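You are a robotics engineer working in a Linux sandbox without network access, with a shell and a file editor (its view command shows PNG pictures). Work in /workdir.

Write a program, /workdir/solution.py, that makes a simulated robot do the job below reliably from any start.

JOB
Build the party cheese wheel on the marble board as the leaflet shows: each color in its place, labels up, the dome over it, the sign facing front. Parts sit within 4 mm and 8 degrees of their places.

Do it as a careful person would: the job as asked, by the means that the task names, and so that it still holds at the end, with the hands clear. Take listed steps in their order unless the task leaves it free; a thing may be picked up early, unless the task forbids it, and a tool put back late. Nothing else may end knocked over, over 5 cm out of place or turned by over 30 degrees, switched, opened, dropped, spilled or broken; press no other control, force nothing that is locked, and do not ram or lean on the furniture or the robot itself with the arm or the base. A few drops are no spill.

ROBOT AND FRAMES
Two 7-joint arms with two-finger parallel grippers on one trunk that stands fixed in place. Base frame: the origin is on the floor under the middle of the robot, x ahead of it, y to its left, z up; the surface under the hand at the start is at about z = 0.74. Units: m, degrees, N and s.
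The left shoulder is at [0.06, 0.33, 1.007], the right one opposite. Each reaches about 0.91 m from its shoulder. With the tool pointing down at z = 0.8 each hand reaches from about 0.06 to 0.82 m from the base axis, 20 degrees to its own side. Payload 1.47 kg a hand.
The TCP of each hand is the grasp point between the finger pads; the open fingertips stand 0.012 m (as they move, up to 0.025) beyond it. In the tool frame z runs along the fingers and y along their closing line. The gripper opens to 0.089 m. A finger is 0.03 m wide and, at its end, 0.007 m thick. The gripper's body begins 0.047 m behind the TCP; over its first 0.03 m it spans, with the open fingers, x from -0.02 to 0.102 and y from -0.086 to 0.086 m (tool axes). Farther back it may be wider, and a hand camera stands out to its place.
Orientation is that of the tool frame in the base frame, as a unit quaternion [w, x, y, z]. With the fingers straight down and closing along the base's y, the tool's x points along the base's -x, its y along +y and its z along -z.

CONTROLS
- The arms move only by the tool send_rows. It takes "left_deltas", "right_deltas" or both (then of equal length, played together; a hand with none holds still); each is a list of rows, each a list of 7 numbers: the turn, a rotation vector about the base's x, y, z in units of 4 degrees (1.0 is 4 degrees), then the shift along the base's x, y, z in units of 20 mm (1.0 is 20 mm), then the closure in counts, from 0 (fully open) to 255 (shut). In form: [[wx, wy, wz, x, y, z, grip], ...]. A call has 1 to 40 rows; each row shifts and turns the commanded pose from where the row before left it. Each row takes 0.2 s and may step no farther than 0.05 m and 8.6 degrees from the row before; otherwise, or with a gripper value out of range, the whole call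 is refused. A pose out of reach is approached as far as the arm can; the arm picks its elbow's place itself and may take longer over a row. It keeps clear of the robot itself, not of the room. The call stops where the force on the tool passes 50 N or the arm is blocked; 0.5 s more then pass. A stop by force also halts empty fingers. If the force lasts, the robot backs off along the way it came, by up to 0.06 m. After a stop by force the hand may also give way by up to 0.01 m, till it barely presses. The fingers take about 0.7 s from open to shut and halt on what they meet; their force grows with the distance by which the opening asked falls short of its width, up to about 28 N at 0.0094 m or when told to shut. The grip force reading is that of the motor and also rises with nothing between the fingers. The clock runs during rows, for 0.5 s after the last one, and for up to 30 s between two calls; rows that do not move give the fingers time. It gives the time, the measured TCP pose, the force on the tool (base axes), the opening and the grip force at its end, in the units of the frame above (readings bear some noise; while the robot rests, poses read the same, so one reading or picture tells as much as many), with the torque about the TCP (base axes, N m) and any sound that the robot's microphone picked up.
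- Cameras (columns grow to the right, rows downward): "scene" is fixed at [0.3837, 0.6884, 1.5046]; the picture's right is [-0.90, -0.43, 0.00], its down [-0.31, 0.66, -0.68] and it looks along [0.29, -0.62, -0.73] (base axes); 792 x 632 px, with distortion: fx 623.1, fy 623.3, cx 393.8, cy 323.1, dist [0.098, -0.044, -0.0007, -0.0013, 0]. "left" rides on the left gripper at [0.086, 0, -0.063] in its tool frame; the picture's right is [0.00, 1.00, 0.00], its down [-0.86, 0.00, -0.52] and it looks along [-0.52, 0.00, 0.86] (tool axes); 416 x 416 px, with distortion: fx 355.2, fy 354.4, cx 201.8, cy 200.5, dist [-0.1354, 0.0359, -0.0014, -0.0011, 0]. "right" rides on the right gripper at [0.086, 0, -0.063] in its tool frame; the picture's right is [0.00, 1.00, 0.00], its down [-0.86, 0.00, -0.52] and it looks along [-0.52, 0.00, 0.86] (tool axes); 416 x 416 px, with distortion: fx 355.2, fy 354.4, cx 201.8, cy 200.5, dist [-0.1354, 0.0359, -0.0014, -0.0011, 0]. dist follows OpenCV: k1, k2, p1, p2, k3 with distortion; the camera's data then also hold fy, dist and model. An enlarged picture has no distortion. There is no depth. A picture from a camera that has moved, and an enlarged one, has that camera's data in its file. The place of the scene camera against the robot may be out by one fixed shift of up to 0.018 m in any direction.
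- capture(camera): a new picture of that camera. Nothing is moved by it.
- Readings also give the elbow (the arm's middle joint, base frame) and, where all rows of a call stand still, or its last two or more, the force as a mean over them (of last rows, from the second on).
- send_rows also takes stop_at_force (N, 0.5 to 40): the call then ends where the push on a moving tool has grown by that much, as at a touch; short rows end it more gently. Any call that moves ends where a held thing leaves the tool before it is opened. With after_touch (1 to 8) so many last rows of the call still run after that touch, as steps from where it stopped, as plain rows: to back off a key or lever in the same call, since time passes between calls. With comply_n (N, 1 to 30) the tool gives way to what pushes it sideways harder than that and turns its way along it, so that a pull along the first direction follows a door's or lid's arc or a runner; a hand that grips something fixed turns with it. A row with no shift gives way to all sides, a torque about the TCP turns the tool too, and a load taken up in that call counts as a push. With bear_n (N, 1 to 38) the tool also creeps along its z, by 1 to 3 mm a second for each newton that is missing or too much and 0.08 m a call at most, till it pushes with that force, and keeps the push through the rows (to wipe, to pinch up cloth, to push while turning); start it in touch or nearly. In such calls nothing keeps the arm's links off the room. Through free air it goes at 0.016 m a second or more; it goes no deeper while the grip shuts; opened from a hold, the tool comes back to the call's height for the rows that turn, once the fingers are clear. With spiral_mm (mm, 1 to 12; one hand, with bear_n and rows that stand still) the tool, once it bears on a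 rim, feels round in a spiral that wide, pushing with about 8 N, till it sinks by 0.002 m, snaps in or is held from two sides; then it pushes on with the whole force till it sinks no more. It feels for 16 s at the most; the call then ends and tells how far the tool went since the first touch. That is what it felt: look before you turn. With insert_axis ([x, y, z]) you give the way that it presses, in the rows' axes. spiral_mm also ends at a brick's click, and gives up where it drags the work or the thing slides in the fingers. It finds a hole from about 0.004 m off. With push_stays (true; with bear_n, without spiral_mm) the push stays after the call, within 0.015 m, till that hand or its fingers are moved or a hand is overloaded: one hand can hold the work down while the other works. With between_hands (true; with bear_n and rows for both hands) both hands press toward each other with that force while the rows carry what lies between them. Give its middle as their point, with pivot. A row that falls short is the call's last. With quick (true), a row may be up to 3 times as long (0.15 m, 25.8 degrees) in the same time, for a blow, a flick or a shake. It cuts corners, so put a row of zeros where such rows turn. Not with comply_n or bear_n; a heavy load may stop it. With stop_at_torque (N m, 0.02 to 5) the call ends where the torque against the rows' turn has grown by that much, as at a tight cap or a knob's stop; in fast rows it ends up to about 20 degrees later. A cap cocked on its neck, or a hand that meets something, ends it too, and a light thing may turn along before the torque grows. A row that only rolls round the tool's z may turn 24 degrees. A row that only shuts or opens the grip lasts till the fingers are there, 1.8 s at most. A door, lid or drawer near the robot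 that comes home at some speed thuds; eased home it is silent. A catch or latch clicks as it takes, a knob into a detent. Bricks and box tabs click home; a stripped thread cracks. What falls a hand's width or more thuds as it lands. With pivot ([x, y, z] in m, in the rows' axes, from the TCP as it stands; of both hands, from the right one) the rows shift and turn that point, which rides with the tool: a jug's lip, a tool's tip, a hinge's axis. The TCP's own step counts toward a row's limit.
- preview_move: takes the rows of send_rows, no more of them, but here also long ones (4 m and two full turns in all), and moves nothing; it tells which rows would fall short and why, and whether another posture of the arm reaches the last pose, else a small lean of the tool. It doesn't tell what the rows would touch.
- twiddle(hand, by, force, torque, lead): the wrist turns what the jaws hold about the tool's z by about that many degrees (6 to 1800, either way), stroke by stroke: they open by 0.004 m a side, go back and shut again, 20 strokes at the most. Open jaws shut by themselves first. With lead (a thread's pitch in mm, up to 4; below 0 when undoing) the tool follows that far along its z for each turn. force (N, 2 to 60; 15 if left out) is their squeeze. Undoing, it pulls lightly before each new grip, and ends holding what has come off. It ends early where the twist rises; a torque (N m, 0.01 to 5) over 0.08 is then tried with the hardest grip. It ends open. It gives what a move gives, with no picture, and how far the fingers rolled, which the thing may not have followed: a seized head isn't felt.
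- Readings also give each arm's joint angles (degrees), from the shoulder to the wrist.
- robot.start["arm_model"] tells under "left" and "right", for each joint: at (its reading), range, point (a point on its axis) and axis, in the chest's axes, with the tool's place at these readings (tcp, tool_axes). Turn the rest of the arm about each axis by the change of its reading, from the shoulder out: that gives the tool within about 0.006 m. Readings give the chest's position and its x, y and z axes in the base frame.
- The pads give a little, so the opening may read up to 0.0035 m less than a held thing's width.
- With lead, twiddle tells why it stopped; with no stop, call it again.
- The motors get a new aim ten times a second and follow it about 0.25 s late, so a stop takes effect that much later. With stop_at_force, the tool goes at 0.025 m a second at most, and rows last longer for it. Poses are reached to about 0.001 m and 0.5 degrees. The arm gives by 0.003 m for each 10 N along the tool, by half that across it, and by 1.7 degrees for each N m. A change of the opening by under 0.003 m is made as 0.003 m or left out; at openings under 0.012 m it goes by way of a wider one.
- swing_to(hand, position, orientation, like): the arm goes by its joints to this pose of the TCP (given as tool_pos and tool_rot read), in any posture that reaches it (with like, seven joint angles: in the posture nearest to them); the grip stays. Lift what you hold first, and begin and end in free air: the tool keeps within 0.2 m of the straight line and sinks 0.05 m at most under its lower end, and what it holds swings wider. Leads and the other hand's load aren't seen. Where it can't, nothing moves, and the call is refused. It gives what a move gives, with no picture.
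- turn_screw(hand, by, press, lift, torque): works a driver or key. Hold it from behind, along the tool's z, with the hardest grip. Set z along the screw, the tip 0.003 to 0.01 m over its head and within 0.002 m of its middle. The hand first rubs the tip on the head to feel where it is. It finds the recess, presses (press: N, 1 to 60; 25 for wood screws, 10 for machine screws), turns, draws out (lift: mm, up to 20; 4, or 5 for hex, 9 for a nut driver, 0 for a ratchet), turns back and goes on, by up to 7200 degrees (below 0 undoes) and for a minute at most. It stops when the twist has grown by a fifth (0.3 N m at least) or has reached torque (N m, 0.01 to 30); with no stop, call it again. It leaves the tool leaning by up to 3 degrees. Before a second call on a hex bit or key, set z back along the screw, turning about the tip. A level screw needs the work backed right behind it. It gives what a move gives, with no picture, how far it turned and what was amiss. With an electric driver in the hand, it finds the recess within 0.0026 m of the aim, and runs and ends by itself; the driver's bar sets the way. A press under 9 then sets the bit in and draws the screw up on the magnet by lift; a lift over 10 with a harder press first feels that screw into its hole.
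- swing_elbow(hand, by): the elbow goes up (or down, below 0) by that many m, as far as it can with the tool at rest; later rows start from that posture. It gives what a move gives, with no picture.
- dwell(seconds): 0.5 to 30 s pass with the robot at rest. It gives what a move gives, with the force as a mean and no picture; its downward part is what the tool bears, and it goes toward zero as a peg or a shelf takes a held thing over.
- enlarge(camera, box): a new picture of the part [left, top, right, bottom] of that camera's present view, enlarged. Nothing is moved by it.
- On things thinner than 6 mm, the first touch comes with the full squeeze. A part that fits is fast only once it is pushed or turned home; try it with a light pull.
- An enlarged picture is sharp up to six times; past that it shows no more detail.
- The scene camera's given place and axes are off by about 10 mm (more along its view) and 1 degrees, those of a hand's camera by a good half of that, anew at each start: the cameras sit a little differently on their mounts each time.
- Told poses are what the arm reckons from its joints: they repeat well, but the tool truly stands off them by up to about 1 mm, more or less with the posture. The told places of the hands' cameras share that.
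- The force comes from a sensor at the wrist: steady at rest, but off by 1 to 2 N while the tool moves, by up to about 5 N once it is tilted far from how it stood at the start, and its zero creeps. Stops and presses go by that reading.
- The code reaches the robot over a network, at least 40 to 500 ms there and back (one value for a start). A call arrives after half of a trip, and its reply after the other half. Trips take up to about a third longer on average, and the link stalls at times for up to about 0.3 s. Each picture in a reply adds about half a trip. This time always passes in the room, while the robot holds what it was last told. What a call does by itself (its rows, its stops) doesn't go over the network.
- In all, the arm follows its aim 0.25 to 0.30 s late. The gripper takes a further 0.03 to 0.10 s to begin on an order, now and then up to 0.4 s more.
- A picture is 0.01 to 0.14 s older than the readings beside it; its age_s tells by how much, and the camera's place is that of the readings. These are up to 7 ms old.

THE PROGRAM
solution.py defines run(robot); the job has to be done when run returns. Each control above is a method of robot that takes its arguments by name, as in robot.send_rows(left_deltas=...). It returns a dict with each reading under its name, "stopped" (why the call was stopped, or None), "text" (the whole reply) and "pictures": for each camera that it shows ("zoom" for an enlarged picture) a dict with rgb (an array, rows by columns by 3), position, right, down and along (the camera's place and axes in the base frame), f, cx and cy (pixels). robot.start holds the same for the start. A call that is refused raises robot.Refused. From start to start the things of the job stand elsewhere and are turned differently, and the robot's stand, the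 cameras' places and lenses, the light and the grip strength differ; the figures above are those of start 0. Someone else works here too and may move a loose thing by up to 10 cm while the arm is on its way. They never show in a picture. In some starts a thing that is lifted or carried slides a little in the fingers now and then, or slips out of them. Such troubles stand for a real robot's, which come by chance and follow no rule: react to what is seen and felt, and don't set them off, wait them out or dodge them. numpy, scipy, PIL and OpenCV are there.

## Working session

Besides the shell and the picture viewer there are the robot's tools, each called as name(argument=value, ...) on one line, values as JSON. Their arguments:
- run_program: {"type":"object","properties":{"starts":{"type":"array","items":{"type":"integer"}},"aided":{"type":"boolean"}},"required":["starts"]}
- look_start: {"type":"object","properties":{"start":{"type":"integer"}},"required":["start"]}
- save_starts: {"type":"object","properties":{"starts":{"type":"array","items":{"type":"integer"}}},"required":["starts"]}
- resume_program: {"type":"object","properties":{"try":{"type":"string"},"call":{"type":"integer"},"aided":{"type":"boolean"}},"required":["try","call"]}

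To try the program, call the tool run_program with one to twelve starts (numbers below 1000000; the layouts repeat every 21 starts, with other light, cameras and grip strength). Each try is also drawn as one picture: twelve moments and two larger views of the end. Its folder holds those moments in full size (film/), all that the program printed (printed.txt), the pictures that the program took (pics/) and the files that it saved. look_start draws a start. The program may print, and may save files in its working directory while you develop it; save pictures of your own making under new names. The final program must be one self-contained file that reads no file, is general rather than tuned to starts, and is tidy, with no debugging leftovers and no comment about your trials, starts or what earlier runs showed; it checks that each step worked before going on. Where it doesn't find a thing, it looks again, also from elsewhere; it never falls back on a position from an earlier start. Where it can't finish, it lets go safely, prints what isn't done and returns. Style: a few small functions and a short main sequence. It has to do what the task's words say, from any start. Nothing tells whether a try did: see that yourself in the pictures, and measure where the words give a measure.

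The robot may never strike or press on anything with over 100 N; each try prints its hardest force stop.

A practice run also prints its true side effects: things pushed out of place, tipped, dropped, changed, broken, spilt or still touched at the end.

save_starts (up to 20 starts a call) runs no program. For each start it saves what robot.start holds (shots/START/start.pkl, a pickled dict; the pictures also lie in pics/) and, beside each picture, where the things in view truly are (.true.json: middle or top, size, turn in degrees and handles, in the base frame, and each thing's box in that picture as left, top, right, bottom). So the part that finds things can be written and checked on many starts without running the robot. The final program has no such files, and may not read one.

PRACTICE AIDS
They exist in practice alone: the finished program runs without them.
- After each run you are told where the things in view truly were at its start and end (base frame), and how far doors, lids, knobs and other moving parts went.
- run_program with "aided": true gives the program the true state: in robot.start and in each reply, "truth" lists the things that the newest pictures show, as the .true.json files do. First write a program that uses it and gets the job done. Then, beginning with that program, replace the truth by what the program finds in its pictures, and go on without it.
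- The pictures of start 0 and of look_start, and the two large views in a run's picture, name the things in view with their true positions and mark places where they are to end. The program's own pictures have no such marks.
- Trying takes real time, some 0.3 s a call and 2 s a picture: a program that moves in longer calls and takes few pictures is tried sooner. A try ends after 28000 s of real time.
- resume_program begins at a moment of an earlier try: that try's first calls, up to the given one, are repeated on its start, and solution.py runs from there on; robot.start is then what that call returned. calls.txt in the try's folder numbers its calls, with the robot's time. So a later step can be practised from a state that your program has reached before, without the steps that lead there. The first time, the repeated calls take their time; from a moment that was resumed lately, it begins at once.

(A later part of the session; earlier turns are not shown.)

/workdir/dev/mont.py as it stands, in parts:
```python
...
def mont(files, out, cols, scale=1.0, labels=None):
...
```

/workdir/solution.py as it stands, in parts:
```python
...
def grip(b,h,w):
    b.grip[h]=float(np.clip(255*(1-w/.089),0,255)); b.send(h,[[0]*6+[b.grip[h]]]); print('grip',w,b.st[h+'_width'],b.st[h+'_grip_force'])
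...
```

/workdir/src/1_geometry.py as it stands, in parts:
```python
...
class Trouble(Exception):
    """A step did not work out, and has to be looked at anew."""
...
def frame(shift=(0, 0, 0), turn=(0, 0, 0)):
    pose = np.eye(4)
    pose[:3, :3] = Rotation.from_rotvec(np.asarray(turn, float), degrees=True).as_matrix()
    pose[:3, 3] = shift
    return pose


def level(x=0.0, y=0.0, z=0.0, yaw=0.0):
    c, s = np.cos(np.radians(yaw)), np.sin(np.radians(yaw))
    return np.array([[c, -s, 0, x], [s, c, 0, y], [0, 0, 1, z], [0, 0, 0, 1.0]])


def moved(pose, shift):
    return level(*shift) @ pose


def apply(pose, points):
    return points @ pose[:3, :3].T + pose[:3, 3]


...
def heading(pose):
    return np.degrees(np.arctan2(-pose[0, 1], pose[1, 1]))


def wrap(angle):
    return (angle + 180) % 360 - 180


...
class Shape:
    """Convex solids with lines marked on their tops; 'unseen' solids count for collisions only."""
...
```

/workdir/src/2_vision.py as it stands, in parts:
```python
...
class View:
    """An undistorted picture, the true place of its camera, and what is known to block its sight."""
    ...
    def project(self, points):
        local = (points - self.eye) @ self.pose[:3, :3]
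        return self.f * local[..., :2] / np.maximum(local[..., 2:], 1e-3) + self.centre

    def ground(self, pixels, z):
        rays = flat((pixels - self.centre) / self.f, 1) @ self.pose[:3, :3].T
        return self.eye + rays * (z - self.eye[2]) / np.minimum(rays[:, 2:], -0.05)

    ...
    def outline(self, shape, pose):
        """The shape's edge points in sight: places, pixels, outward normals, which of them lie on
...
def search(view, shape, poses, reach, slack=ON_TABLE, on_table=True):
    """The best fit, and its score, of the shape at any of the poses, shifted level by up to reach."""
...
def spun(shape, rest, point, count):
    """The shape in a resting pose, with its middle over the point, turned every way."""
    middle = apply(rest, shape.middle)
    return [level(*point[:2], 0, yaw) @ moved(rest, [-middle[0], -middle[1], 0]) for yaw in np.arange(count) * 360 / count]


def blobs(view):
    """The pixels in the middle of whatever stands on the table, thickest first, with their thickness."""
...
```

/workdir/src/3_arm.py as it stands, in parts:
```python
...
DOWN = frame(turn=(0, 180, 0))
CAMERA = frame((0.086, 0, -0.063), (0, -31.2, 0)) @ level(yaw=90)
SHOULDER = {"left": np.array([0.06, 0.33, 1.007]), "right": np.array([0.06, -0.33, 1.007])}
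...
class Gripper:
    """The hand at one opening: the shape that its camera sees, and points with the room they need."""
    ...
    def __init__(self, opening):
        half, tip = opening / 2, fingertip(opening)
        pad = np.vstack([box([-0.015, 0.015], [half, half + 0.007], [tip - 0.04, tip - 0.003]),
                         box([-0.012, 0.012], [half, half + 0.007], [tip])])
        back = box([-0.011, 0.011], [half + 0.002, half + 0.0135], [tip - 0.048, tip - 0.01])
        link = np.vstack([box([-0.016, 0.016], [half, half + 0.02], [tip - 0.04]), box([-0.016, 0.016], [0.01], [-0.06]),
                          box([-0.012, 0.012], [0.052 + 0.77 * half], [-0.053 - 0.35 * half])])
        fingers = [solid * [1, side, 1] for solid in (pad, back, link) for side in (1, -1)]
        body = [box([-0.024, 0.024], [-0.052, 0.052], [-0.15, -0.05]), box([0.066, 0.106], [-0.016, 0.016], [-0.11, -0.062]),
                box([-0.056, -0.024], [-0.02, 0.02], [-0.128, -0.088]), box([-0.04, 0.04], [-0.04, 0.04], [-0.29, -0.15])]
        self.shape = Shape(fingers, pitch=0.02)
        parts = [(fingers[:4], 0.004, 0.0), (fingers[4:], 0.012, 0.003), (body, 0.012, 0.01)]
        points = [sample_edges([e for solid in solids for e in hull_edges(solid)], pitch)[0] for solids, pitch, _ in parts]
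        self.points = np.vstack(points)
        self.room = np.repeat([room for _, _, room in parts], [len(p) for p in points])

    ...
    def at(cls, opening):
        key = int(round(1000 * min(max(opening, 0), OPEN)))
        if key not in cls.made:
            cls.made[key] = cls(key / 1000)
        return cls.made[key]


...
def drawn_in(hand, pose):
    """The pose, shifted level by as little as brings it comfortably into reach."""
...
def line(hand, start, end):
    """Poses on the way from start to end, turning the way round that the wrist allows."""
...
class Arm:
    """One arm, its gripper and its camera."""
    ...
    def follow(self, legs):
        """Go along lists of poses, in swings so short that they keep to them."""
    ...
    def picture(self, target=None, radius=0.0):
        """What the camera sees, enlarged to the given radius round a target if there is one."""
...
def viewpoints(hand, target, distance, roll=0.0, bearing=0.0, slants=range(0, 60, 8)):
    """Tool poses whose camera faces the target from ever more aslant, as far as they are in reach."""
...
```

View /workdir/start0/pics/000_scene.png

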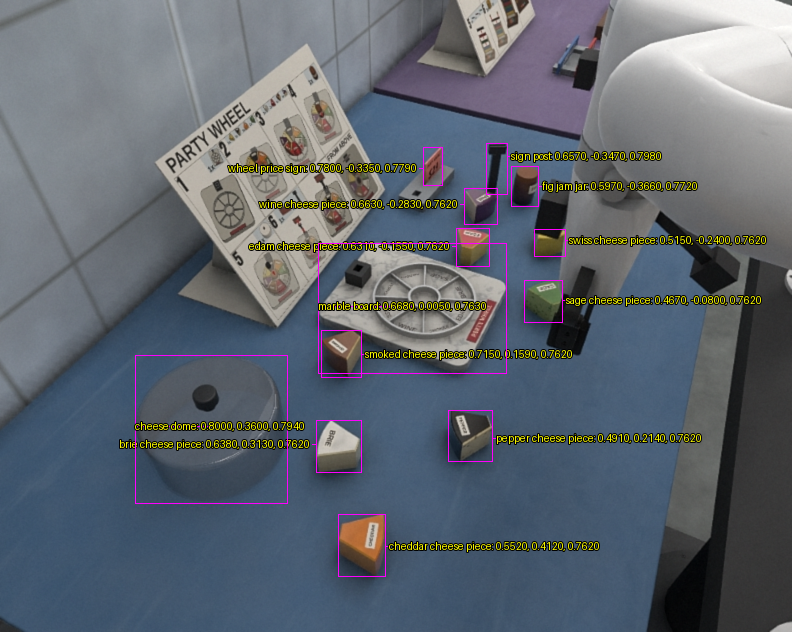

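```bash
cd /workdir && cat dev/base.py dev/mont.py && python3 -c "
import json
d=json.load(open('shots/0/pics/'+[f for f in __import__('os').listdir('shots/0/pics') if 'scene' in f and 'true' in f][0]))
print(json.dumps(d)[:3500])
"; ls runs/008_start3 runs/008_start3/pics; cat runs/008_start3/printed.txt | tail -30
```

```text
import numpy as np, cv2, pickle, time
from scipy.spatial.transform import Rotation as Rot
def q2R(q): return Rot.from_quat([q[1],q[2],q[3],q[0]]).as_matrix()
def R2q(R):
    x,y,z,w=Rot.from_matrix(R).as_quat(); return [float(w),float(x),float(y),float(z)]
def rv(v): return Rot.from_rotvec(v).as_matrix()
def Rz(d): return rv([0,0,np.radians(d)])
def Ry(d): return rv([0,np.radians(d),0])
def Rx(d): return rv([np.radians(d),0,0])
DOWN=np.diag([-1.,1,-1])
CAM=np.array([[0,1,0],[-0.8552,0,-0.5183],[-0.5183,0,0.8552]]).T
CAMP=np.array([0.086,0,-0.063])
class B:
    def __init__(s,robot):
        s.r=robot; s.st=robot.start; s.grip={'left':0,'right':0}; s.log=[]
    def pose(s,h): return np.array(s.st[h+'_tool_pos']),q2R(s.st[h+'_tool_rot'])
    def rows(s,h,p,R,step=0.04,turn=7.,w=None):
        p0,R0=s.pose(h)
        if w is None: w=Rot.from_matrix(R@R0.T).as_rotvec()
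        d=np.array(p)-p0
        n=int(max(1,np.ceil(np.linalg.norm(d)/step),np.ceil(np.degrees(np.linalg.norm(w))/turn)))
        return [list(np.degrees(w)/4/n)+list(d/0.02/n)+[s.grip[h]]]*n
    def send(s,h,rows,**k):
        for i in range(0,len(rows),40):
            s.st=s.r.send_rows(**{h+'_deltas':[[float(x) for x in r] for r in rows[i:i+40]]},**k)
            if s.st['stopped']: print('STOP',s.st['stopped']); break
        return s.st
    def move(s,h,p,R,step=0.04,turn=7.,fix=True,w=None,**k):
        s.send(h,s.rows(h,p,R,step,turn,w),**k)
        p1,R1=s.pose(h)
        e=(p1-p)*1000; a=np.degrees(Rot.from_matrix(R1@R.T).as_rotvec())
        print(h,'at',np.round(p,3),'err',e.round(1),a.round(2),s.st[h+'_joint angles'],s.st['time_s'])
    def shot(s,h,box=None,tag=''):
        r=s.r.enlarge(camera=h,box=[int(b) for b in box]) if box is not None else s.r.capture(camera=h)
        p=r['pictures']['zoom' if box is not None else h]
        s.log.append(dict(hand=h,tag=tag,pic=p,box=box,pose=s.pose(h) if h!='scene' else None,truth=r.get('truth'),q=s.st.get(h+'_joint angles')))
        return p
    def save(s,n='log.pkl'): pickle.dump(s.log,open(n,'wb'))
def camlook(target,dist,yaw,lean):
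    """tool pose whose camera looks at target; tool yaw about z, lean outward about tool y"""
    R=Rz(yaw)@DOWN@Ry(lean)
    c=np.array(target)-dist*(R@CAM[:,2])
    return c-R@CAMP,R
import sys, numpy as np
from PIL import Image, ImageDraw
def mont(files, out, cols, scale=1.0, labels=None):
    ims=[Image.open(f).convert('RGB') if isinstance(f,str) else Image.fromarray(f) for f in files]
    ims=[im.resize((int(im.width*scale),int(im.height*scale)),Image.LANCZOS) for im in ims]
    w=max(i.width for i in ims);h=max(i.height for i in ims)
    rows=(len(ims)+cols-1)//cols
    M=Image.new('RGB',(w*cols,h*rows))
    for k,im in enumerate(ims):
        d=ImageDraw.Draw(im); d.text((3,3),str(labels[k]) if labels else (files[k][-30:] if isinstance(files[k],str) else str(k)),fill=(255,255,0))
        M.paste(im,((k%cols)*w,(k//cols)*h))
    M.save(out)
if __name__=='__main__':
    mont(sys.argv[4:],sys.argv[1],int(sys.argv[2]),float(sys.argv[3]))
{"time_s": 0.0, "things": [{"name": "edam cheese piece", "centre": [0.631, -0.155, 0.762], "size": [0.057, 0.052, 0.044], "yaw": 6.0, "tilt": 0, "foot_top_z": [0.74, 0.784], "box": [456, 228, 489, 266]}, {"name": "brie cheese piece", "centre": [0.638, 0.313, 0.762], "size": [0.057, 0.052, 0.044], "yaw": 101.0, "tilt": 0, "foot_top_z": [0.74, 0.784], "box": [316, 420, 361, 472]}, {"name": "sage cheese piece", "centre": [0.467, -0.08, 0.762], "size": [0.057, 0.052, 0.044], "yaw": 45.0, "tilt": 0, "foot_top_z": [0.74, 0.784], "box": [524, 280, 562, 322]}, {"name": "cheddar cheese piece", "centre": [0.552, 0.412, 0.762], "size": [0.057, 0.052, 0.044], "yaw": -73.0, "tilt": 0, "foot_top_z": [0.74, 0.784], "box": [338, 514, 385, 576]}, {"name": "pepper cheese piece", "centre": [0.491, 0.214, 0.762], "size": [0.057, 0.052, 0.044], "yaw": 127.0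, "tilt": 0, "foot_top_z": [0.74, 0.784], "box": [448, 410, 492, 461]}, {"name": "swiss cheese piece", "centre": [0.515, -0.24, 0.762], "size": [0.057, 0.052, 0.044], "yaw": -141.0, "tilt": 0, "foot_top_z": [0.74, 0.784], "box": [534, 229, 565, 256]}, {"name": "wine cheese piece", "centre": [0.663, -0.283, 0.762], "size": [0.057, 0.052, 0.044], "yaw": -113.0, "tilt": 0, "foot_top_z": [0.74, 0.784], "box": [464, 188, 497, 224]}, {"name": "smoked cheese piece", "centre": [0.715, 0.159, 0.762], "size": [0.057, 0.052, 0.044], "yaw": 162.0, "tilt": 0, "foot_top_z": [0.74, 0.784], "box": [321, 330, 361, 377]}, {"name": "fig jam jar", "centre": [0.597, -0.366, 0.772], "size": [0.044, 0.044, 0.064], "yaw": -75.0, "tilt": 0, "foot_top_z": [0.74, 0.804], "box": [511, 166, 538, 206]}, {"name": "cheese dome", "centre": [0.8, 0.36, 0.794], "size": [0.179, 0.179, 0.109], "yaw": -89.0, "tilt": 0, "foot_top_z": [0.74, 0.849], "box": [135, 355, 287, 503]}, {"name": "sign post", "centre": [0.657, -0.347, 0.798], "size": [0.032, 0.012, 0.116], "yaw": -152.0, "tilt": 0, "foot_top_z": [0.74, 0.856], "box": [486, 143, 507, 194]}, {"name": "wheel price sign", "centre": [0.78, -0.335, 0.779], "size": [0.07, 0.003, 0.058], "yaw": -94.0, "tilt": 1, "foot_top_z": [0.75, 0.808], "box": [423, 147, 442, 185]}, {"name": "marble board", "centre": [0.668, 0.005, 0.763], "size": [0.21, 0.26, 0.046], "yaw": -90.0, "tilt": 0, "foot_top_z": [0.74, 0.786], "box": [318, 243, 506, 373]}]}
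runs/008_start3:
calls.txt
film
film.png
log.pkl
pics
printed.txt
solution.py

runs/008_start3/pics:
000_left.json
000_left.png
000_right.json
000_right.png
000_scene.json
000_scene.png
009_zoom.json
009_zoom.png
010_zoom.json
010_zoom.png
012_zoom.json
012_zoom.png
019_zoom.json
019_zoom.png
025_zoom.json
025_zoom.png
030_zoom.json
030_zoom.png
033_zoom.json
033_zoom.png
036_zoom.json
036_zoom.png
050_zoom.json
050_zoom.png
051_zoom.json
051_zoom.png
054_zoom.json
054_zoom.png
055_zoom.json
055_zoom.png
058_zoom.json
058_zoom.png
059_zoom.json
059_zoom.png
065_zoom.json
065_zoom.png
071_zoom.json
071_zoom.png
076_zoom.json
076_zoom.png
079_zoom.json
079_zoom.png
082_zoom.json
082_zoom.png
right [0.7081 0.0049 0.9178] e [-1.3 -0.4  0.1] [-0.  -0.1  0. ] d0.578 [-128.  -43.  149.   78.   11.   42.   25.] nat [31. 40.  0. 77.  0. 42. 31.] F [0.0, -0.1, -0.1] 53.4 
right [0.7068 0.0045 0.8979] e [1.6 0.6 4.6] [ 0.1 -0.7 -0.1] d0.573 [-128.  -44.  149.   79.   12.   40.   25.] nat [31. 40.  0. 79.  0. 39. 32.] F [-0.6, -0.5, 5.9] 55.5 
right [0.7068 0.0045 0.9179] e [-1.4 -0.7 -5.4] [-0.1  0.5 -0. ] d0.577 [-128.  -44.  149.   78.   12.   42.   25.] nat [31. 39.  0. 78.  0. 42. 31.] F [0.1, -0.4, 0.1] 56.6 
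right [0.7054 0.0038 0.8925] e [1.5 0.6 9.4] [ 0.1 -0.2  0. ] d0.571 [-128.  -44.  148.   79.   13.   40.   25.] nat [31. 40.  0. 80.  0. 38. 32.] F [-0.9, -0.5, 9.0] 58.7 
right [0.7054 0.0038 0.9125] e [-1.5 -0.4 -8.8] [-0.1  0.5 -0. ] d0.574 [-128.  -43.  150.   79.   11.   41.   26.] nat [31. 39.  0. 79.  0. 41. 31.] F [-0.3, 0.2, 0.2] 60.0 
right [ 0.35 -0.42  1.06] e [ 0.1  0.9 -0.8] [ 0.3 -0.3  0.2] d0.377 [-141.   48.  143.  131.  -26.   90.   12.] nat [-17. -34.   0. 133.   0.  82. -17.] F [0.1, -0.1, 0.4] 63.9 
left [0.5671 0.337  0.957 ] e [-0.  -0.7 -0.6] [0.  0.2 0.4] d0.255 [ 34.  -0. -36. 157.  -1. -37.   0.] nat [ -1.  -0.   0. 157.   0. -37.  -2.] F [0.2, 0.5, 0.2] 66.4 
left [0.7174 0.3068 1.0027] e [-1.   1.5  0.6] [-0.1  0.3 -0.3] d0.607 [ 145.  -50. -114.   62.  -38.   83.  -42.] nat [ -2.  35.   0.  65.   0.  76. -58.] F [0.0, 0.1, 0.2] 71.6 
left [0.7174 0.3672 1.0027] e [0.8 0.5 0.5] [0.1 0.1 0.2] d0.606 [ 156.  -41. -139.   62.  -35.   82.   73.] nat [ 0. 35.  0. 65.  0. 76. 57.] F [0.0, 0.6, 0.1] 76.7 
left [0.7182 0.3677 1.0032] e [ 0.1  0.2 -0.9] [-0.1 -0.1 -0.1] d0.608 [ 156.  -41. -139.   63.  -35.   82.   73.] nat [ 0. 35.  0. 64.  0. 76. 57.] F [-0.1, 0.3, 0.3] 79.5 
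grip 0.049 0.0489 0.0
left [0.6937 0.337  0.92  ] e [-0.7 -0.8  0.4] [-0.  -0.7 -0.4] d0.472 [ 130.  -31. -125.  108.  -44.   34.   28.] nat [ -1.  19.   0. 110.   0.  26.  -1.] F [0.2, 0.0, 0.0] 83.7 
left [0.6937 0.337  0.8946] e [0.2 0.5 0.1] [0.  0.5 0.4] d0.467 [ 132.  -33. -128.  107.  -47.   33.   31.] nat [ -1.  21.   0. 111.   0.  22.  -1.] F [-0.1, 0.0, -0.2] 84.7 
left [0.6937 0.337  0.8546] e [ 0.1 -0.5 -0.5] [-0.2  0.  -0. ] d0.462 [ 135.  -37. -132.  108.  -53.   28.   35.] nat [ -1.  25.   0. 112.   0.  17.  -1.] F [-0.1, 0.2, 0.0] 86.8 
left [0.6937 0.337  0.8546] e [0.5 0.6 0.6] [ 0.3 -0.2 -0.2] d0.462 [ 135.  -37. -132.  108.  -54.   28.   35.] nat [ -1.  25.   0. 112.   0.  17.  -1.] F [0.2, 0.0, 0.3] 87.9 
grip 0 0.03 22.2
left [0.6937 0.337  0.9646] e [-0.9  0.2 -0.7] [-0.1  0.  -0.1] d0.484 [ 126.  -29. -119.  105.  -39.   40.   24.] nat [ -1.  16.   0. 107.   0.  33.  -1.] F [0.0, 0.9, -2.1] 91.2 
left [0.593  0.008  0.9646] e [ 0.4 -0.1  0.8] [-0.  -0.2  0.3] d0.474 [ 153.  -30. -113.  107.  -45.   41.   30.] nat [ 31.  14.   0. 110.   0.  32.   1.] F [0.1, 0.3, -1.9] 95.1 
left [0.593  0.008  0.9246] e [-0.2  0.  -0.1] [ 0.3  0.2 -0.1] d0.463 [ 157.  -32. -119.  109.  -48.   37.   33.] nat [ 31.  17.   0. 112.   0.  26.   1.] F [0.2, 0.1, -2.1] 96.6 
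left [0.593  0.008  0.9246] e [-0.3  0.4  0.1] [-0.4  0.1 -0.1] d0.463 [ 156.  -32. -118.  109.  -48.   36.   33.] nat [ 31.  17.   0. 112.   0.  26.   1.] F [0.2, 0.2, -2.4] 97.7 
STOP stopped in row 11 (left hand): the force on the tool changed by as much as was asked; the commanded pose now lies on the row's line, as far along as the tool got
left [0.593  0.008  0.8706] e [ 1.1 -0.5  4.6] [ 0.1 -0.1 -0.1] d0.453 [ 161.  -36. -125.  110.  -56.   32.   38.] nat [ 31.  22.   0. 115.   0.  18.   1.] F [0.1, 0.5, -1.9] 101.5 
143.2, 131.1, -26.2, 90.0, 11.7]
right_elbow: [-0.0671, -0.4721, 1.2349]
left joints allow a turn about the tool's z of: [220.0, -140.0]
chest position: [0.0001, 0.0, 1.0071]
chest axes: [[1.0, 0.0, 0.0], [0.0, 1.0, 0.0], [0.0, 0.0, 1.0]]
stopped in row 11 (left hand): the force on the tool changed by as much as was asked; the commanded pose now lies on the row's line, as far along as the tool got
grip 0.037000000000000005 0.0373 0.0
left [0.5933 0.0079 0.9256] e [ 0.9  0.5 -0.4] [0.2 0.1 0.4] d0.463 [ 156.  -33. -118.  109.  -50.   38.   34.] nat [ 31.  17.   0. 112.   0.  26.   1.] F [1.0, 0.4, 0.4] 104.7 
```

```bash
cd /workdir && cat > src/4_bench.py <<'EOF'


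# ---------------------------------------------------------------- the table and the ways over it

@dataclass(eq=False)
class Thing:
    name: str
    shape: Shape
    pose: np.ndarray
    colours: list = field(default_factory=list)

    @property
    def middle(self):
        return apply(self.pose, self.shape.middle)


class Bench:
    """The arms, and the things that are known to be on the table."""

    def __init__(self, robot):
        self.arms = [Arm(robot, "left"), Arm(robot, "right")]
        self.things = []

    def get(self, name):
        return next((thing for thing in self.things if thing.name == name), None)

    def clearance(self, tool, opening, skip=None, grip=None):
        """The room left round the hand at a tool pose, and round the thing to skip if it is held in a grip."""
        hand = Gripper.at(opening)
        points, room = apply(tool, hand.points), hand.room
        if grip is not None:
            points, room = np.vstack([points, apply(tool @ inv(grip), skip.shape.skin)]), np.r_[room, np.zeros(len(skip.shape.skin))]
        gaps = [(points[:, 2] - TABLE - room).min()]
        for thing in self.things:
            if thing is not skip and norm(thing.middle - tool[:3, 3]) < thing.shape.span + 0.33:
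                gaps.append((thing.shape.distance(thing.pose, points) - room).min())
                gaps.append(hand.shape.distance(tool, apply(thing.pose, thing.shape.skin)).min())
        return min(gaps)

    def way(self, arm, goal, load=None, grip=None):
        """The lowest clear way to a tool pose: up, across and down."""
        start = arm.pose
        for height in np.arange(min(start[2, 3], goal[2, 3]), 1.2, 0.015):
            ends = [moved(pose, UP * max(0, height - pose[2, 3])) for pose in (start, goal)]
            across = [drawn_in(arm.hand, pose) for pose in line(arm.hand, *ends)]
            if all(self.clearance(pose, arm.opening, load, grip) > 0.012 for pose in across[:-1]):
                legs = line(arm.hand, start, ends[0]), across, line(arm.hand, across[-1], goal)
                return [leg for leg, begin in zip(legs, (start, ends[0], across[-1])) if norm(gap(begin, leg[-1])) > 0.002]
        raise Trouble("no clear way for the arm")

    def go(self, arm, goal, load=None, grip=None):
        """Take an arm to a tool pose, with the other one out of its way."""
        for other in self.arms:
            if other is not arm and gap(other.pose, other.home)[0] > 0.02 and (goal is not arm.home):
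                self.go(other, other.home)
        arm.follow(self.way(arm, goal, load, grip))

    def face(self, arm, target, distance, **how):
        """Aim the camera at the target, if there is a pose for it."""
        for pose in viewpoints(arm.hand, target, distance, **how):
            if self.clearance(pose, arm.opening) > 0.03:
                self.go(arm, pose)
                return True
        return False

    def nearest_arm(self, point):
        return self.arms[int(point[1] < 0)]
EOF
cat > src/5_survey.py <<'EOF'


# ---------------------------------------------------------------- finding things

def overlook(bench, arm, x, y):
    """A picture from high above a place."""
    bearing = np.degrees(np.arctan2(y - SHOULDER[arm.hand][1], x - SHOULDER[arm.hand][0]))
    bench.go(arm, drawn_in(arm.hand, level(x, y, TABLE + 0.44, 180 + bearing) @ DOWN @ level(yaw=90) @ inv(CAMERA)))
    return arm.picture()


def find_board(bench, arm):
    for x, y in ((0.62, -0.04), (0.55, 0.1), (0.55, -0.2), (0.45, 0)):
        view = overlook(bench, arm, x, y)
        for pixel, thickness in itertools.islice(blobs(view), 4):
            poses = spun(BOARD, level(z=TABLE), view.ground(pixel[None], TABLE + 0.02)[0], 36)
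            score, pose = search(view, BOARD, poses, 0.045, ANY_WAY)
            print("board", thickness, score, pose[:3, 3].round(3), heading(pose))
            if score > 0.5:
                return level(*pose[:2, 3], TABLE, heading(pose))
    raise Trouble("the board was not found")


def calibrate(bench, arm):
    """Find how the camera sits on the hand, from views of the board from several sides."""
    board, sightings = bench.get("board"), []
    for distance, roll in ((0.32, 0), (0.34, 100), (0.28, 30), (0.34, -100)):
        if bench.face(arm, board.middle, distance, roll=roll):
            view = arm.picture(board.middle, 0.18)
            score, pose = search(view, BOARD, [board.pose], 0.027, ANY_WAY)
            print("cal", arm.hand, score)
            if score > 0.5:
                sightings.append((view.told, apply(inv(view.pose) @ fit([view], BOARD, pose, ANY_WAY, 0.002), BOARD.skin[::5])))

    def misfit(values):
        mount, place = frame(values[:3], values[3:6]), level(*values[6:8], TABLE, values[8])
        expected = [apply(inv(told @ mount) @ place, BOARD.skin[::5]) for told, _ in sightings]
        angles = np.array([a[:, :2] / a[:, 2:] - b[:, :2] / b[:, 2:] for a, (_, b) in zip(expected, sightings)])
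        return np.r_[angles.ravel() / 0.003, values[:3] / 0.008, values[3:6] / 0.8]

    if len(sightings) < 3:
        return False
    result = least_squares(misfit, np.r_[np.zeros(6), board.pose[:2, 3], heading(board.pose)], x_scale="jac")
    print("mount", arm.hand, result.x.round(4), result.fun.std())
    if result.fun.std() > 1:
        return False
    arm.mount, board.pose = frame(result.x[:3], result.x[3:6]), level(*result.x[6:8], TABLE, result.x[8])
    return True
EOF
python3 - <<'EOF'
import re
p='/workdir/src/3_arm.py'
s=open(p).read()
s=s.replace("self.shape = Shape(fingers, pitch=0.02)","self.shape = Shape(fingers, unseen=body, pitch=0.02)")
open(p,'w').write(s)
EOF
cat > dev/harness.py <<'EOF'


# ================================================================ DEV HARNESS
import pickle as _pickle, time as _time, traceback as _tb
_LOG = []
_TAG = ['']
_View_init = View.__init__
def _view_init(self, picture, mount, screens):
    _View_init(self, picture, mount, screens)
    self.picture = picture
View.__init__ = _view_init
_Arm_picture = Arm.picture
def _picture(self, target=None, radius=0.0):
    view = _Arm_picture(self, target, radius)
    import sys
    caller = sys._getframe(1).f_code.co_name
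    pic = dict(view.picture); pic['rgb'] = cv2.imencode('.png', pic['rgb'])[1]
    _LOG.append(dict(hand=self.hand, tag=_TAG[0], caller=caller, pic=pic, mount=self.mount.copy(), tool=self.pose, opening=self.opening,
                     target=None if target is None else np.array(target), radius=radius, truth=_R.last_truth, call=_R.calls))
    view.number = len(_LOG) - 1
    return view
Arm.picture = _picture
class _Robot:
    def __init__(self, robot):
        self._r = robot; self.start = robot.start; self.Refused = robot.Refused; self.calls = 0; self.last_truth = robot.start.get('truth')
    def __getattr__(self, name):
        f = getattr(self._r, name)
        def call(**k):
            self.calls += 1
            try:
                r = f(**k)
            except self.Refused as e:
                print('  REFUSED', self.calls, name, str(e)[:200]); raise
            if r.get('truth') is not None: self.last_truth = r['truth']
            if r.get('stopped') and 'as much as was asked' not in r['stopped']: print('  STOPPED', self.calls, name, r['stopped'][:200])
            for l in r.get('text', '').split('\n'):
                if 'sound' in l or 'heard' in l: print('  SOUND', self.calls, l[:200])
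            return r
        return call
_run = run
def run(robot):
    global _R
    _R = _Robot(robot)
    t = _time.process_time()
    try:
        _run(_R)
    except Exception:
        print(_tb.format_exc())
    finally:
        _pickle.dump(_LOG, open('log.pkl', 'wb'))
        print('calls', _R.calls, 'pictures', len(_LOG), 'cpu', round(_time.process_time() - t))
EOF
cat > dev/t_survey.py <<'EOF'


def run(robot):
    bench = Bench(robot)
    for arm in bench.arms:
        bench.go(arm, arm.home)
    bench.things.append(Thing("board", BOARD, find_board(bench, bench.arms[0])))
    for arm in bench.arms:
        _TAG[0] = 'cal'
        calibrate(bench, arm)
    by = bench.get("board").pose[1, 3]
    done = {}
    for k, x, y in ((1, 0.7, 0), (1, 0.68, -0.3), (1, 0.4, -0.3), (1, 0.4, 0), (0, 0.4, 0.3), (0, 0.68, 0.3)):
        arm = bench.arms[k]
        _TAG[0] = 'over'
        view = overlook(bench, arm, x, by + y)
        for t in list(robot.last_truth):
            c = np.array(t['centre'])
            if abs(c[0] - x) < 0.2 and abs(c[1] - by - y) < 0.19 and t['name'] not in done:
                done[t['name']] = 1
                _TAG[0] = t['name']
                arm.picture(c, 0.09 if 'board' not in t['name'] else 0.1)
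    for arm in bench.arms:
        bench.go(arm, arm.home)
EOF
cat > dev/build.sh <<'EOF'
#!/bin/bash
# usage: build.sh [extra files]; "final" builds without harness
cd /workdir
if [ "$1" = final ]; then cat src/[0-9]*.py > solution.py; else cat src/[0-9]*.py "$@" dev/harness.py > solution.py; fi
cat src/[0-9]*.py > dev/sol.py
python3 -c "import ast;ast.parse(open('solution.py').read())"
EOF
chmod +x dev/build.sh; dev/build.sh dev/t_survey.py; cd dev; python3 -c "
import time;t=time.time()
from sol import *
print(time.time()-t, len(Gripper.at(0.05).points), len(BOARD.points), len(BOARD.skin), len(WEDGE.points), len(WEDGE.skin))
import pickle
L=pickle.load(open('../runs/008_start3/log.pkl','rb'));print({k:(v if k!='rgb' else v.shape) for k,v in L[3]['pic'].items()})
S=pickle.load(open('../shots/3/start.pkl','rb'));print({k:(v if k!='rgb' else v.shape) for k,v in S['pictures']['left'].items()})
"
```

```text
0.46288442611694336 678 1050 424 332 113
{'position': array([ 0.6708, -0.5058,  0.9959]), 'right': array([-0.8193, -0.5734, -0.0038]), 'down': array([-0.5702,  0.8141,  0.1101]), 'along': array([-0.0601,  0.0923, -0.9939]), 'f': 321.9, 'cx': 200.5, 'cy': 198.9, 'age_s': 0.049, 'rgb': (416, 416, 3)}
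{'position': array([0.3228, 0.2149, 1.1534]), 'right': array([-2.0e-04,  1.0e+00,  1.6e-03]), 'down': array([ 8.561e-01, -7.000e-04,  5.168e-01]), 'along': array([ 0.5168,  0.0014, -0.8561]), 'f': 355.2, 'cx': 201.8, 'cy': 200.5, 'fy': 354.4, 'dist': array([-0.1354,  0.0359, -0.0014, -0.0011,  0.    ]), 'model': 'radial', 'age_s': 0.039, 'rgb': (416, 416, 3)}
```

run_program(starts=[0,7], aided=true)

```text
start 0: the program ran to its end; ended at 135 s after 111 calls; force stops 0; side effects: none; picture: runs/009_start0/film.png
truly, at the start (base frame, m): edam cheese piece middle [0.631, -0.155, 0.762], turned 6.0 degrees; brie cheese piece middle [0.638, 0.313, 0.762], turned 101.0 degrees; sage cheese piece middle [0.467, -0.08, 0.762], turned 45.0 degrees; cheddar cheese piece middle [0.552, 0.412, 0.762], turned -73.0 degrees; pepper cheese piece middle [0.491, 0.214, 0.762], turned 127.0 degrees; swiss cheese piece middle [0.515, -0.24, 0.762], turned -141.0 degrees; wine cheese piece middle [0.663, -0.283, 0.762], turned -113.0 degrees; smoked cheese piece middle [0.715, 0.159, 0.762], turned 162.0 degrees; fig jam jar middle [0.597, -0.366, 0.772], turned -75.0 degrees; cheese dome middle [0.8, 0.36, 0.794], turned -89.0 degrees; sign post middle [0.657, -0.347, 0.798], turned -152.0 degrees; wheel price sign middle [0.78, -0.335, 0.779], turned -94.0 degrees; marble board middle [0.668, 0.005, 0.763], turned -90.0 degrees
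truly, at the end (base frame, m): brie cheese piece middle [0.638, 0.313, 0.762], turned 101.0 degrees; cheddar cheese piece middle [0.552, 0.412, 0.762], turned -73.0 degrees; pepper cheese piece middle [0.491, 0.214, 0.762], turned 127.0 degrees; swiss cheese piece middle [0.515, -0.24, 0.762], turned -141.0 degrees; smoked cheese piece middle [0.715, 0.159, 0.762], turned 162.0 degrees; cheese dome middle [0.8, 0.36, 0.794], turned -89.0 degrees; wheel price sign middle [0.78, -0.335, 0.779], turned -94.0 degrees
board 0.20405189495599096 0.8961472524192208 [0.653 0.004 0.733] -0.6191583333014707
cal left 0.913526676860634
cal left 0.8893916655439706
cal left 0.7708240950752778
cal left 0.8576883077633164
mount left [-0.0014  0.0011 -0.0074 -0.1374  0.1826  0.1107  0.6494  0.0053 -0.6992] 0.5152125602780765
cal right 0.734994019363471
cal right 0.8693054686633164
cal right 0.7543107237021578
cal right 0.8659848852496064
mount right [ 0.0054 -0.0089  0.0012 -0.105  -0.4229 -0.7847  0.6501  0.0054  0.2873] 0.4953649177880051
calls 111 pictures 29 cpu 2

start 7: the program ran to its end; ended at 142 s after 111 calls; force stops 0; side effects: none; picture: runs/009_start7/film.png
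truly, at the start (base frame, m): edam cheese piece middle [0.355, -0.058, 0.762], turned -19.0 degrees; brie cheese piece middle [0.591, 0.188, 0.762], turned -15.0 degrees; sage cheese piece middle [0.548, -0.172, 0.762], turned 167.0 degrees; cheddar cheese piece middle [0.422, 0.275, 0.762], turned -175.0 degrees; pepper cheese piece middle [0.427, 0.143, 0.762], turned -142.0 degrees; swiss cheese piece middle [0.379, -0.222, 0.762], turned -157.0 degrees; wine cheese piece middle [0.742, -0.144, 0.762], turned 175.0 degrees; smoked cheese piece middle [0.435, 0.372, 0.762], turned -66.0 degrees; fig jam jar middle [0.68, 0.173, 0.772], turned -127.0 degrees; cheese dome middle [0.753, 0.411, 0.794], turned 123.0 degrees; sign post middle [0.592, -0.236, 0.798], turned -71.0 degrees; wheel price sign middle [0.764, -0.359, 0.779], turned -78.0 degrees; marble board middle [0.618, 0.005, 0.763], turned -90.0 degrees
truly, at the end (base frame, m): edam cheese piece middle [0.355, -0.058, 0.762], turned -19.0 degrees; brie cheese piece middle [0.591, 0.188, 0.762], turned -15.0 degrees; sage cheese piece middle [0.548, -0.172, 0.762], turned 167.0 degrees; cheddar cheese piece middle [0.422, 0.275, 0.762], turned -175.0 degrees; pepper cheese piece middle [0.427, 0.143, 0.762], turned -142.0 degrees; swiss cheese piece middle [0.379, -0.222, 0.762], turned -157.0 degrees; wine cheese piece middle [0.742, -0.144, 0.762], turned 175.0 degrees; smoked cheese piece middle [0.435, 0.372, 0.762], turned -66.0 degrees; fig jam jar middle [0.68, 0.173, 0.772], turned -127.0 degrees; cheese dome middle [0.753, 0.411, 0.794], turned 123.0 degrees; sign post middle [0.592, -0.236, 0.798], turned -71.0 degrees; wheel price sign middle [0.764, -0.359, 0.779], turned -78.0 degrees
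board 0.2051545880358231 0.8891288673481539 [0.611 0.007 0.734] -0.14093082778917487
cal left 0.8705454396873475
cal left 0.9043579284343803
cal left 0.8786999197542941
cal left 0.8546154175282706
mount left [ 0.0061  0.01   -0.0052  0.1055  0.3818  0.6275  0.5974  0.0051 -0.7028] 0.26544825667198074
cal right 0.911829297691347
cal right 0.9042497659955286
cal right 0.9125186189959932
cal right 0.9069223747609289
mount right [ 0.001  -0.0006 -0.0122  0.1522  0.1093  0.1118  0.5997  0.0053 -0.0569] 0.3469199559943548
calls 111 pictures 29 cpu 2
```

```bash
cd /workdir/dev && cat > logs.py <<'EOF'
import pickle, glob, numpy as np, cv2
from sol import *
from mont import mont
def load(run):
    p=run if run.startswith('/') else glob.glob('/workdir/runs/'+run)[0]
    L=pickle.load(open(p+'/log.pkl','rb'))
    for e in L: e['pic']['rgb']=cv2.imdecode(e['pic']['rgb'],1)
    return L
def view_of(e,mount=None):
    return View(e['pic'],e['mount'] if mount is None else mount,[(Gripper.at(e['opening']).shape,e['tool'])])
def draw(e,view,items,scale=1):
    im=cv2.resize(e['pic']['rgb'],None,fx=scale,fy=scale,interpolation=cv2.INTER_CUBIC).copy()
    for shape,pose,col in items:
        _,px,_,_,_=view.outline(shape,pose)
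        for p in px: cv2.circle(im,(int((p[0]+.5)*scale*8),int((p[1]+.5)*scale*8)),6,col,-1,cv2.LINE_AA,3)
    return im
def true_pose(t):
    n=t['name']; c=t['centre']
    if 'cheese piece' in n: return WEDGE,level(c[0],c[1],c[2]-0.022,t['yaw']-90)
    if 'jar' in n: return JAR,level(c[0],c[1],c[2]-0.032,t['yaw']-90)
    if 'dome' in n: return DOME,level(c[0],c[1],c[2]-0.0545,t['yaw'])
    if 'post' in n: return POST,level(c[0],c[1],c[2]-0.058,t['yaw']+90)
    if 'sign' in n: return SIGN,level(c[0],c[1],c[2]-0.029,t['yaw']+90)
    if 'board' in n: return BOARD,level(c[0]-0.0192,c[1],TABLE,t['yaw']+90)
EOF
python3 - <<'EOF'
import sys; sys.path.insert(0,'/workdir/dev')
from logs import *
for s in ('009_start0',):
    L=load(s)
    mont([e['pic']['rgb'] for e in L],'m1.png',6,0.75,[f"{k} {e['tag']} {e['hand']}" for k,e in enumerate(L)])
EOF
```

```text
(no output)
```

View /workdir/dev/m1.png

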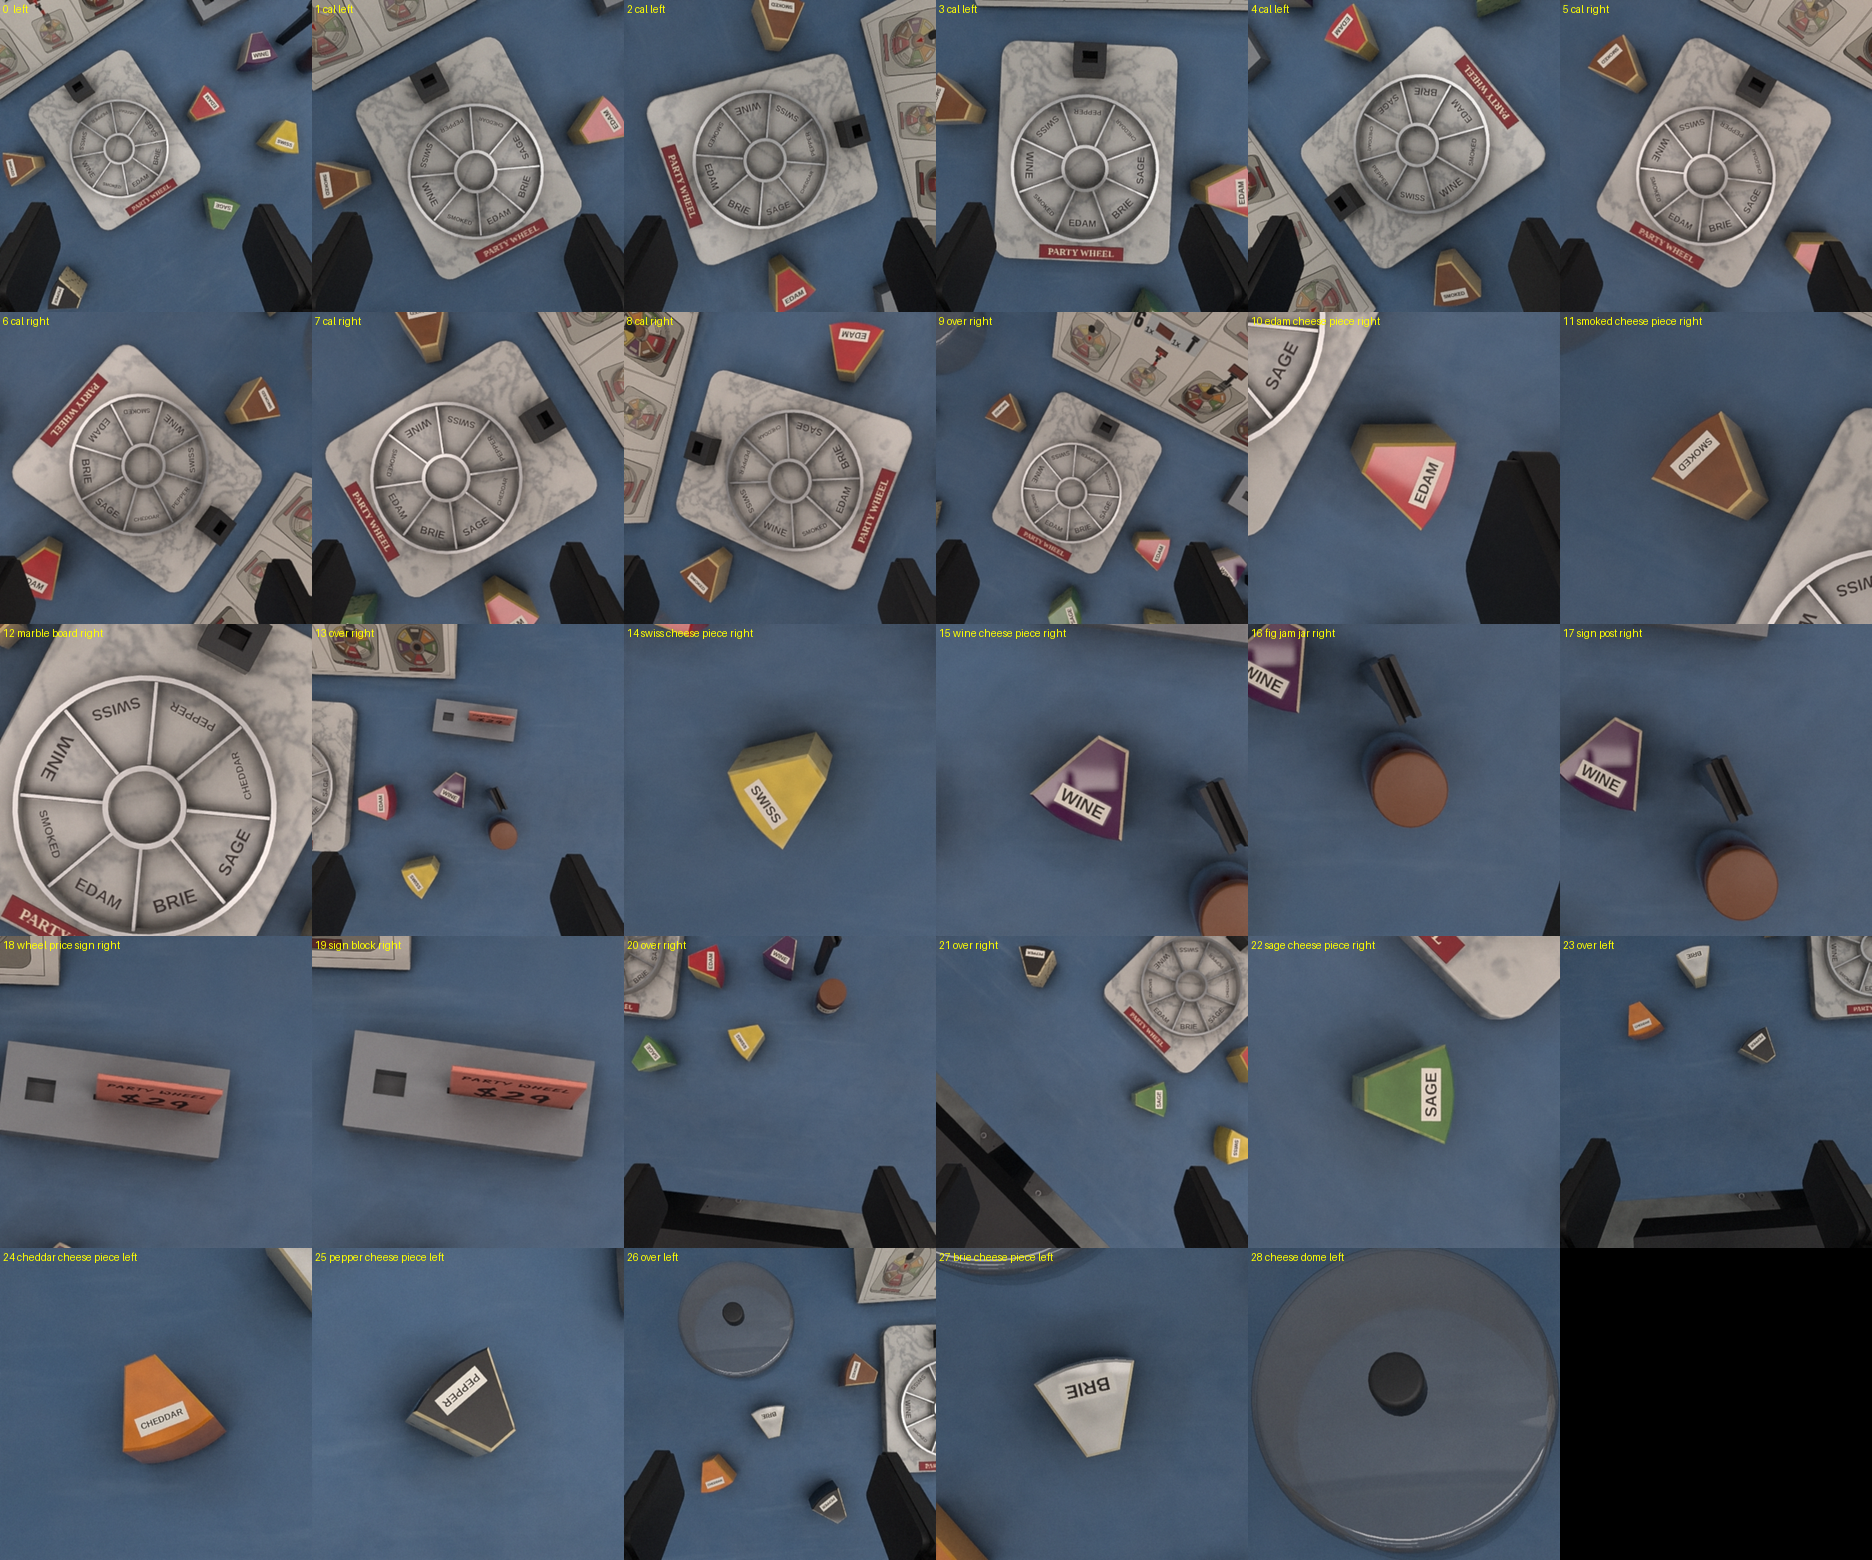

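```bash
cd /workdir/dev && cat > o1.py <<'EOF'
from logs import *
import time,sys
HY={'wedge':(WEDGE,24),'jar':(JAR,1),'dome':(DOME,1),'post':(POST,24),'block':(BLOCK,36)}
ims=[]
for s in sys.argv[1:]:
    L=load(s)
    for k,e in enumerate(L):
        if e['tag'] in ('','cal','over','marble board'): continue
        v=view_of(e); t0=time.time()
        out=[];best=(0,)
        px=v.project(e['target'])
        for n,(sh,c) in HY.items():
            p=v.ground(px[None],TABLE+sh.middle[2])[0]
            sc,pose=search(v,sh,spun(sh,level(z=TABLE),p,c),0.025)
            out.append(f'{n} {sc:.2f}')
            if sc>best[0]: best=(sc,sh,pose)
        t=[t for t in e['truth'] if t['name']==e['tag']][0]
        tp=true_pose(t)
        print(k,e['tag'][:12].ljust(12),*out,'err',None if tp is None else ((best[2]-tp[1])[:3,3]*1000).round(1),None if tp is None else round(wrap(heading(best[2])-heading(tp[1]))),round(time.time()-t0,2))
        ims.append(draw(e,v,[(best[1],best[2],(0,255,0))]))
    print([t for t in e['truth'] if 'block' in t['name']])
mont(ims,'m1.png',7,0.65)
EOF
python3 o1.py 009_start0 009_start7
```

```text
10 edam cheese  wedge 0.81 jar 0.37 dome 0.39 post 0.24 block 0.26 err [ 0.1 -1.5  1.3] 1 0.39
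11 smoked chees wedge 0.90 jar 0.53 dome 0.44 post 0.37 block 0.18 err [-0.2  2.3  1.3] 0 0.38
14 swiss cheese wedge 0.91 jar 0.37 dome 0.32 post 0.20 block 0.20 err [-1.5 -0.1  1.7] 1 0.39
15 wine cheese  wedge 0.93 jar 0.55 dome 0.52 post 0.33 block 0.19 err [-0.3  0.8  1.3] 0 0.33
16 fig jam jar  wedge 0.33 jar 0.83 dome 0.40 post 0.18 block 0.15 err [-0.8 -0.6 -0.5] 173 0.36
17 sign post    wedge 0.24 jar 0.18 dome 0.26 post 0.66 block 0.19 err [ 0.5 -0.1  0.2] 1 0.35
18 wheel price  wedge 0.35 jar 0.18 dome 0.25 post 0.09 block 0.95 err [ 2.  24.6 -8.1] 0 0.36
19 sign block   wedge 0.18 jar 0.07 dome 0.14 post 0.14 block 0.95 err [ 1.   0.6 19.9] 0 0.35
22 sage cheese  wedge 0.87 jar 0.56 dome 0.43 post 0.38 block 0.16 err [ 1.1 -0.4  1.2] 0 0.34
24 cheddar chee wedge 0.96 jar 0.43 dome 0.41 post 0.33 block 0.16 err [2.6 0.  1.5] 0 0.34
25 pepper chees wedge 0.87 jar 0.37 dome 0.50 post 0.37 block 0.15 err [-0.6 -1.1  0.9] 0 0.35
27 brie cheese  wedge 0.85 jar 0.29 dome 0.47 post 0.25 block 0.16 err [-0.2  1.   1.6] 0 0.32
28 cheese dome  wedge 0.10 jar 0.10 dome 0.48 post 0.10 block 0.16 err [ 1.3 -1.1  1.3] 93 0.35
[]
10 brie cheese  wedge 0.88 jar 0.39 dome 0.52 post 0.36 block 0.22 err [-0.7  1.3  1.6] 0 0.32
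11 sage cheese  wedge 0.87 jar 0.38 dome 0.43 post 0.42 block 0.31 err [-2.3 -2.1  1.2] 0 0.34
12 wine cheese  wedge 0.82 jar 0.36 dome 0.40 post 0.16 block 0.18 err [ 0.7 -2.2  1.8] 0 0.35
13 fig jam jar  wedge 0.34 jar 0.77 dome 0.40 post 0.26 block 0.12 err [ 0.3  1.3 -0.5] -147 0.34
16 sign post    wedge 0.22 jar 0.24 dome 0.24 post 0.79 block 0.12 err [-0.4 -0.2  0.5] 0 0.34
17 wheel price  wedge 0.28 jar 0.18 dome 0.32 post 0.23 block 0.89 err [-5.5 22.8 -8. ] 0 0.34
18 sign block   wedge 0.24 jar 0.19 dome 0.07 post 0.15 block 0.91 err [ 0.5 -1.  20. ] 0 0.34
20 swiss cheese wedge 0.96 jar 0.57 dome 0.47 post 0.24 block 0.16 err [-0.2  0.3  1.8] 0 0.33
22 edam cheese  wedge 0.82 jar 0.49 dome 0.40 post 0.24 block 0.17 err [-0.4 -0.8  1.4] 0 0.31
23 pepper chees wedge 0.96 jar 0.24 dome 0.47 post 0.19 block 0.17 err [0.9 0.5 1.6] 0 0.32
25 cheddar chee wedge 0.89 jar 0.41 dome 0.41 post 0.20 block 0.18 err [-1.4 -1.2  2.4] -1 0.27
26 smoked chees wedge 0.92 jar 0.58 dome 0.46 post 0.45 block 0.16 err [-0.4 -0.4  1.1] -1 0.32
28 cheese dome  wedge 0.12 jar 0.14 dome 0.49 post 0.11 block 0.22 err [ 0.4 -2.1  1. ] -102 0.33
[]
```

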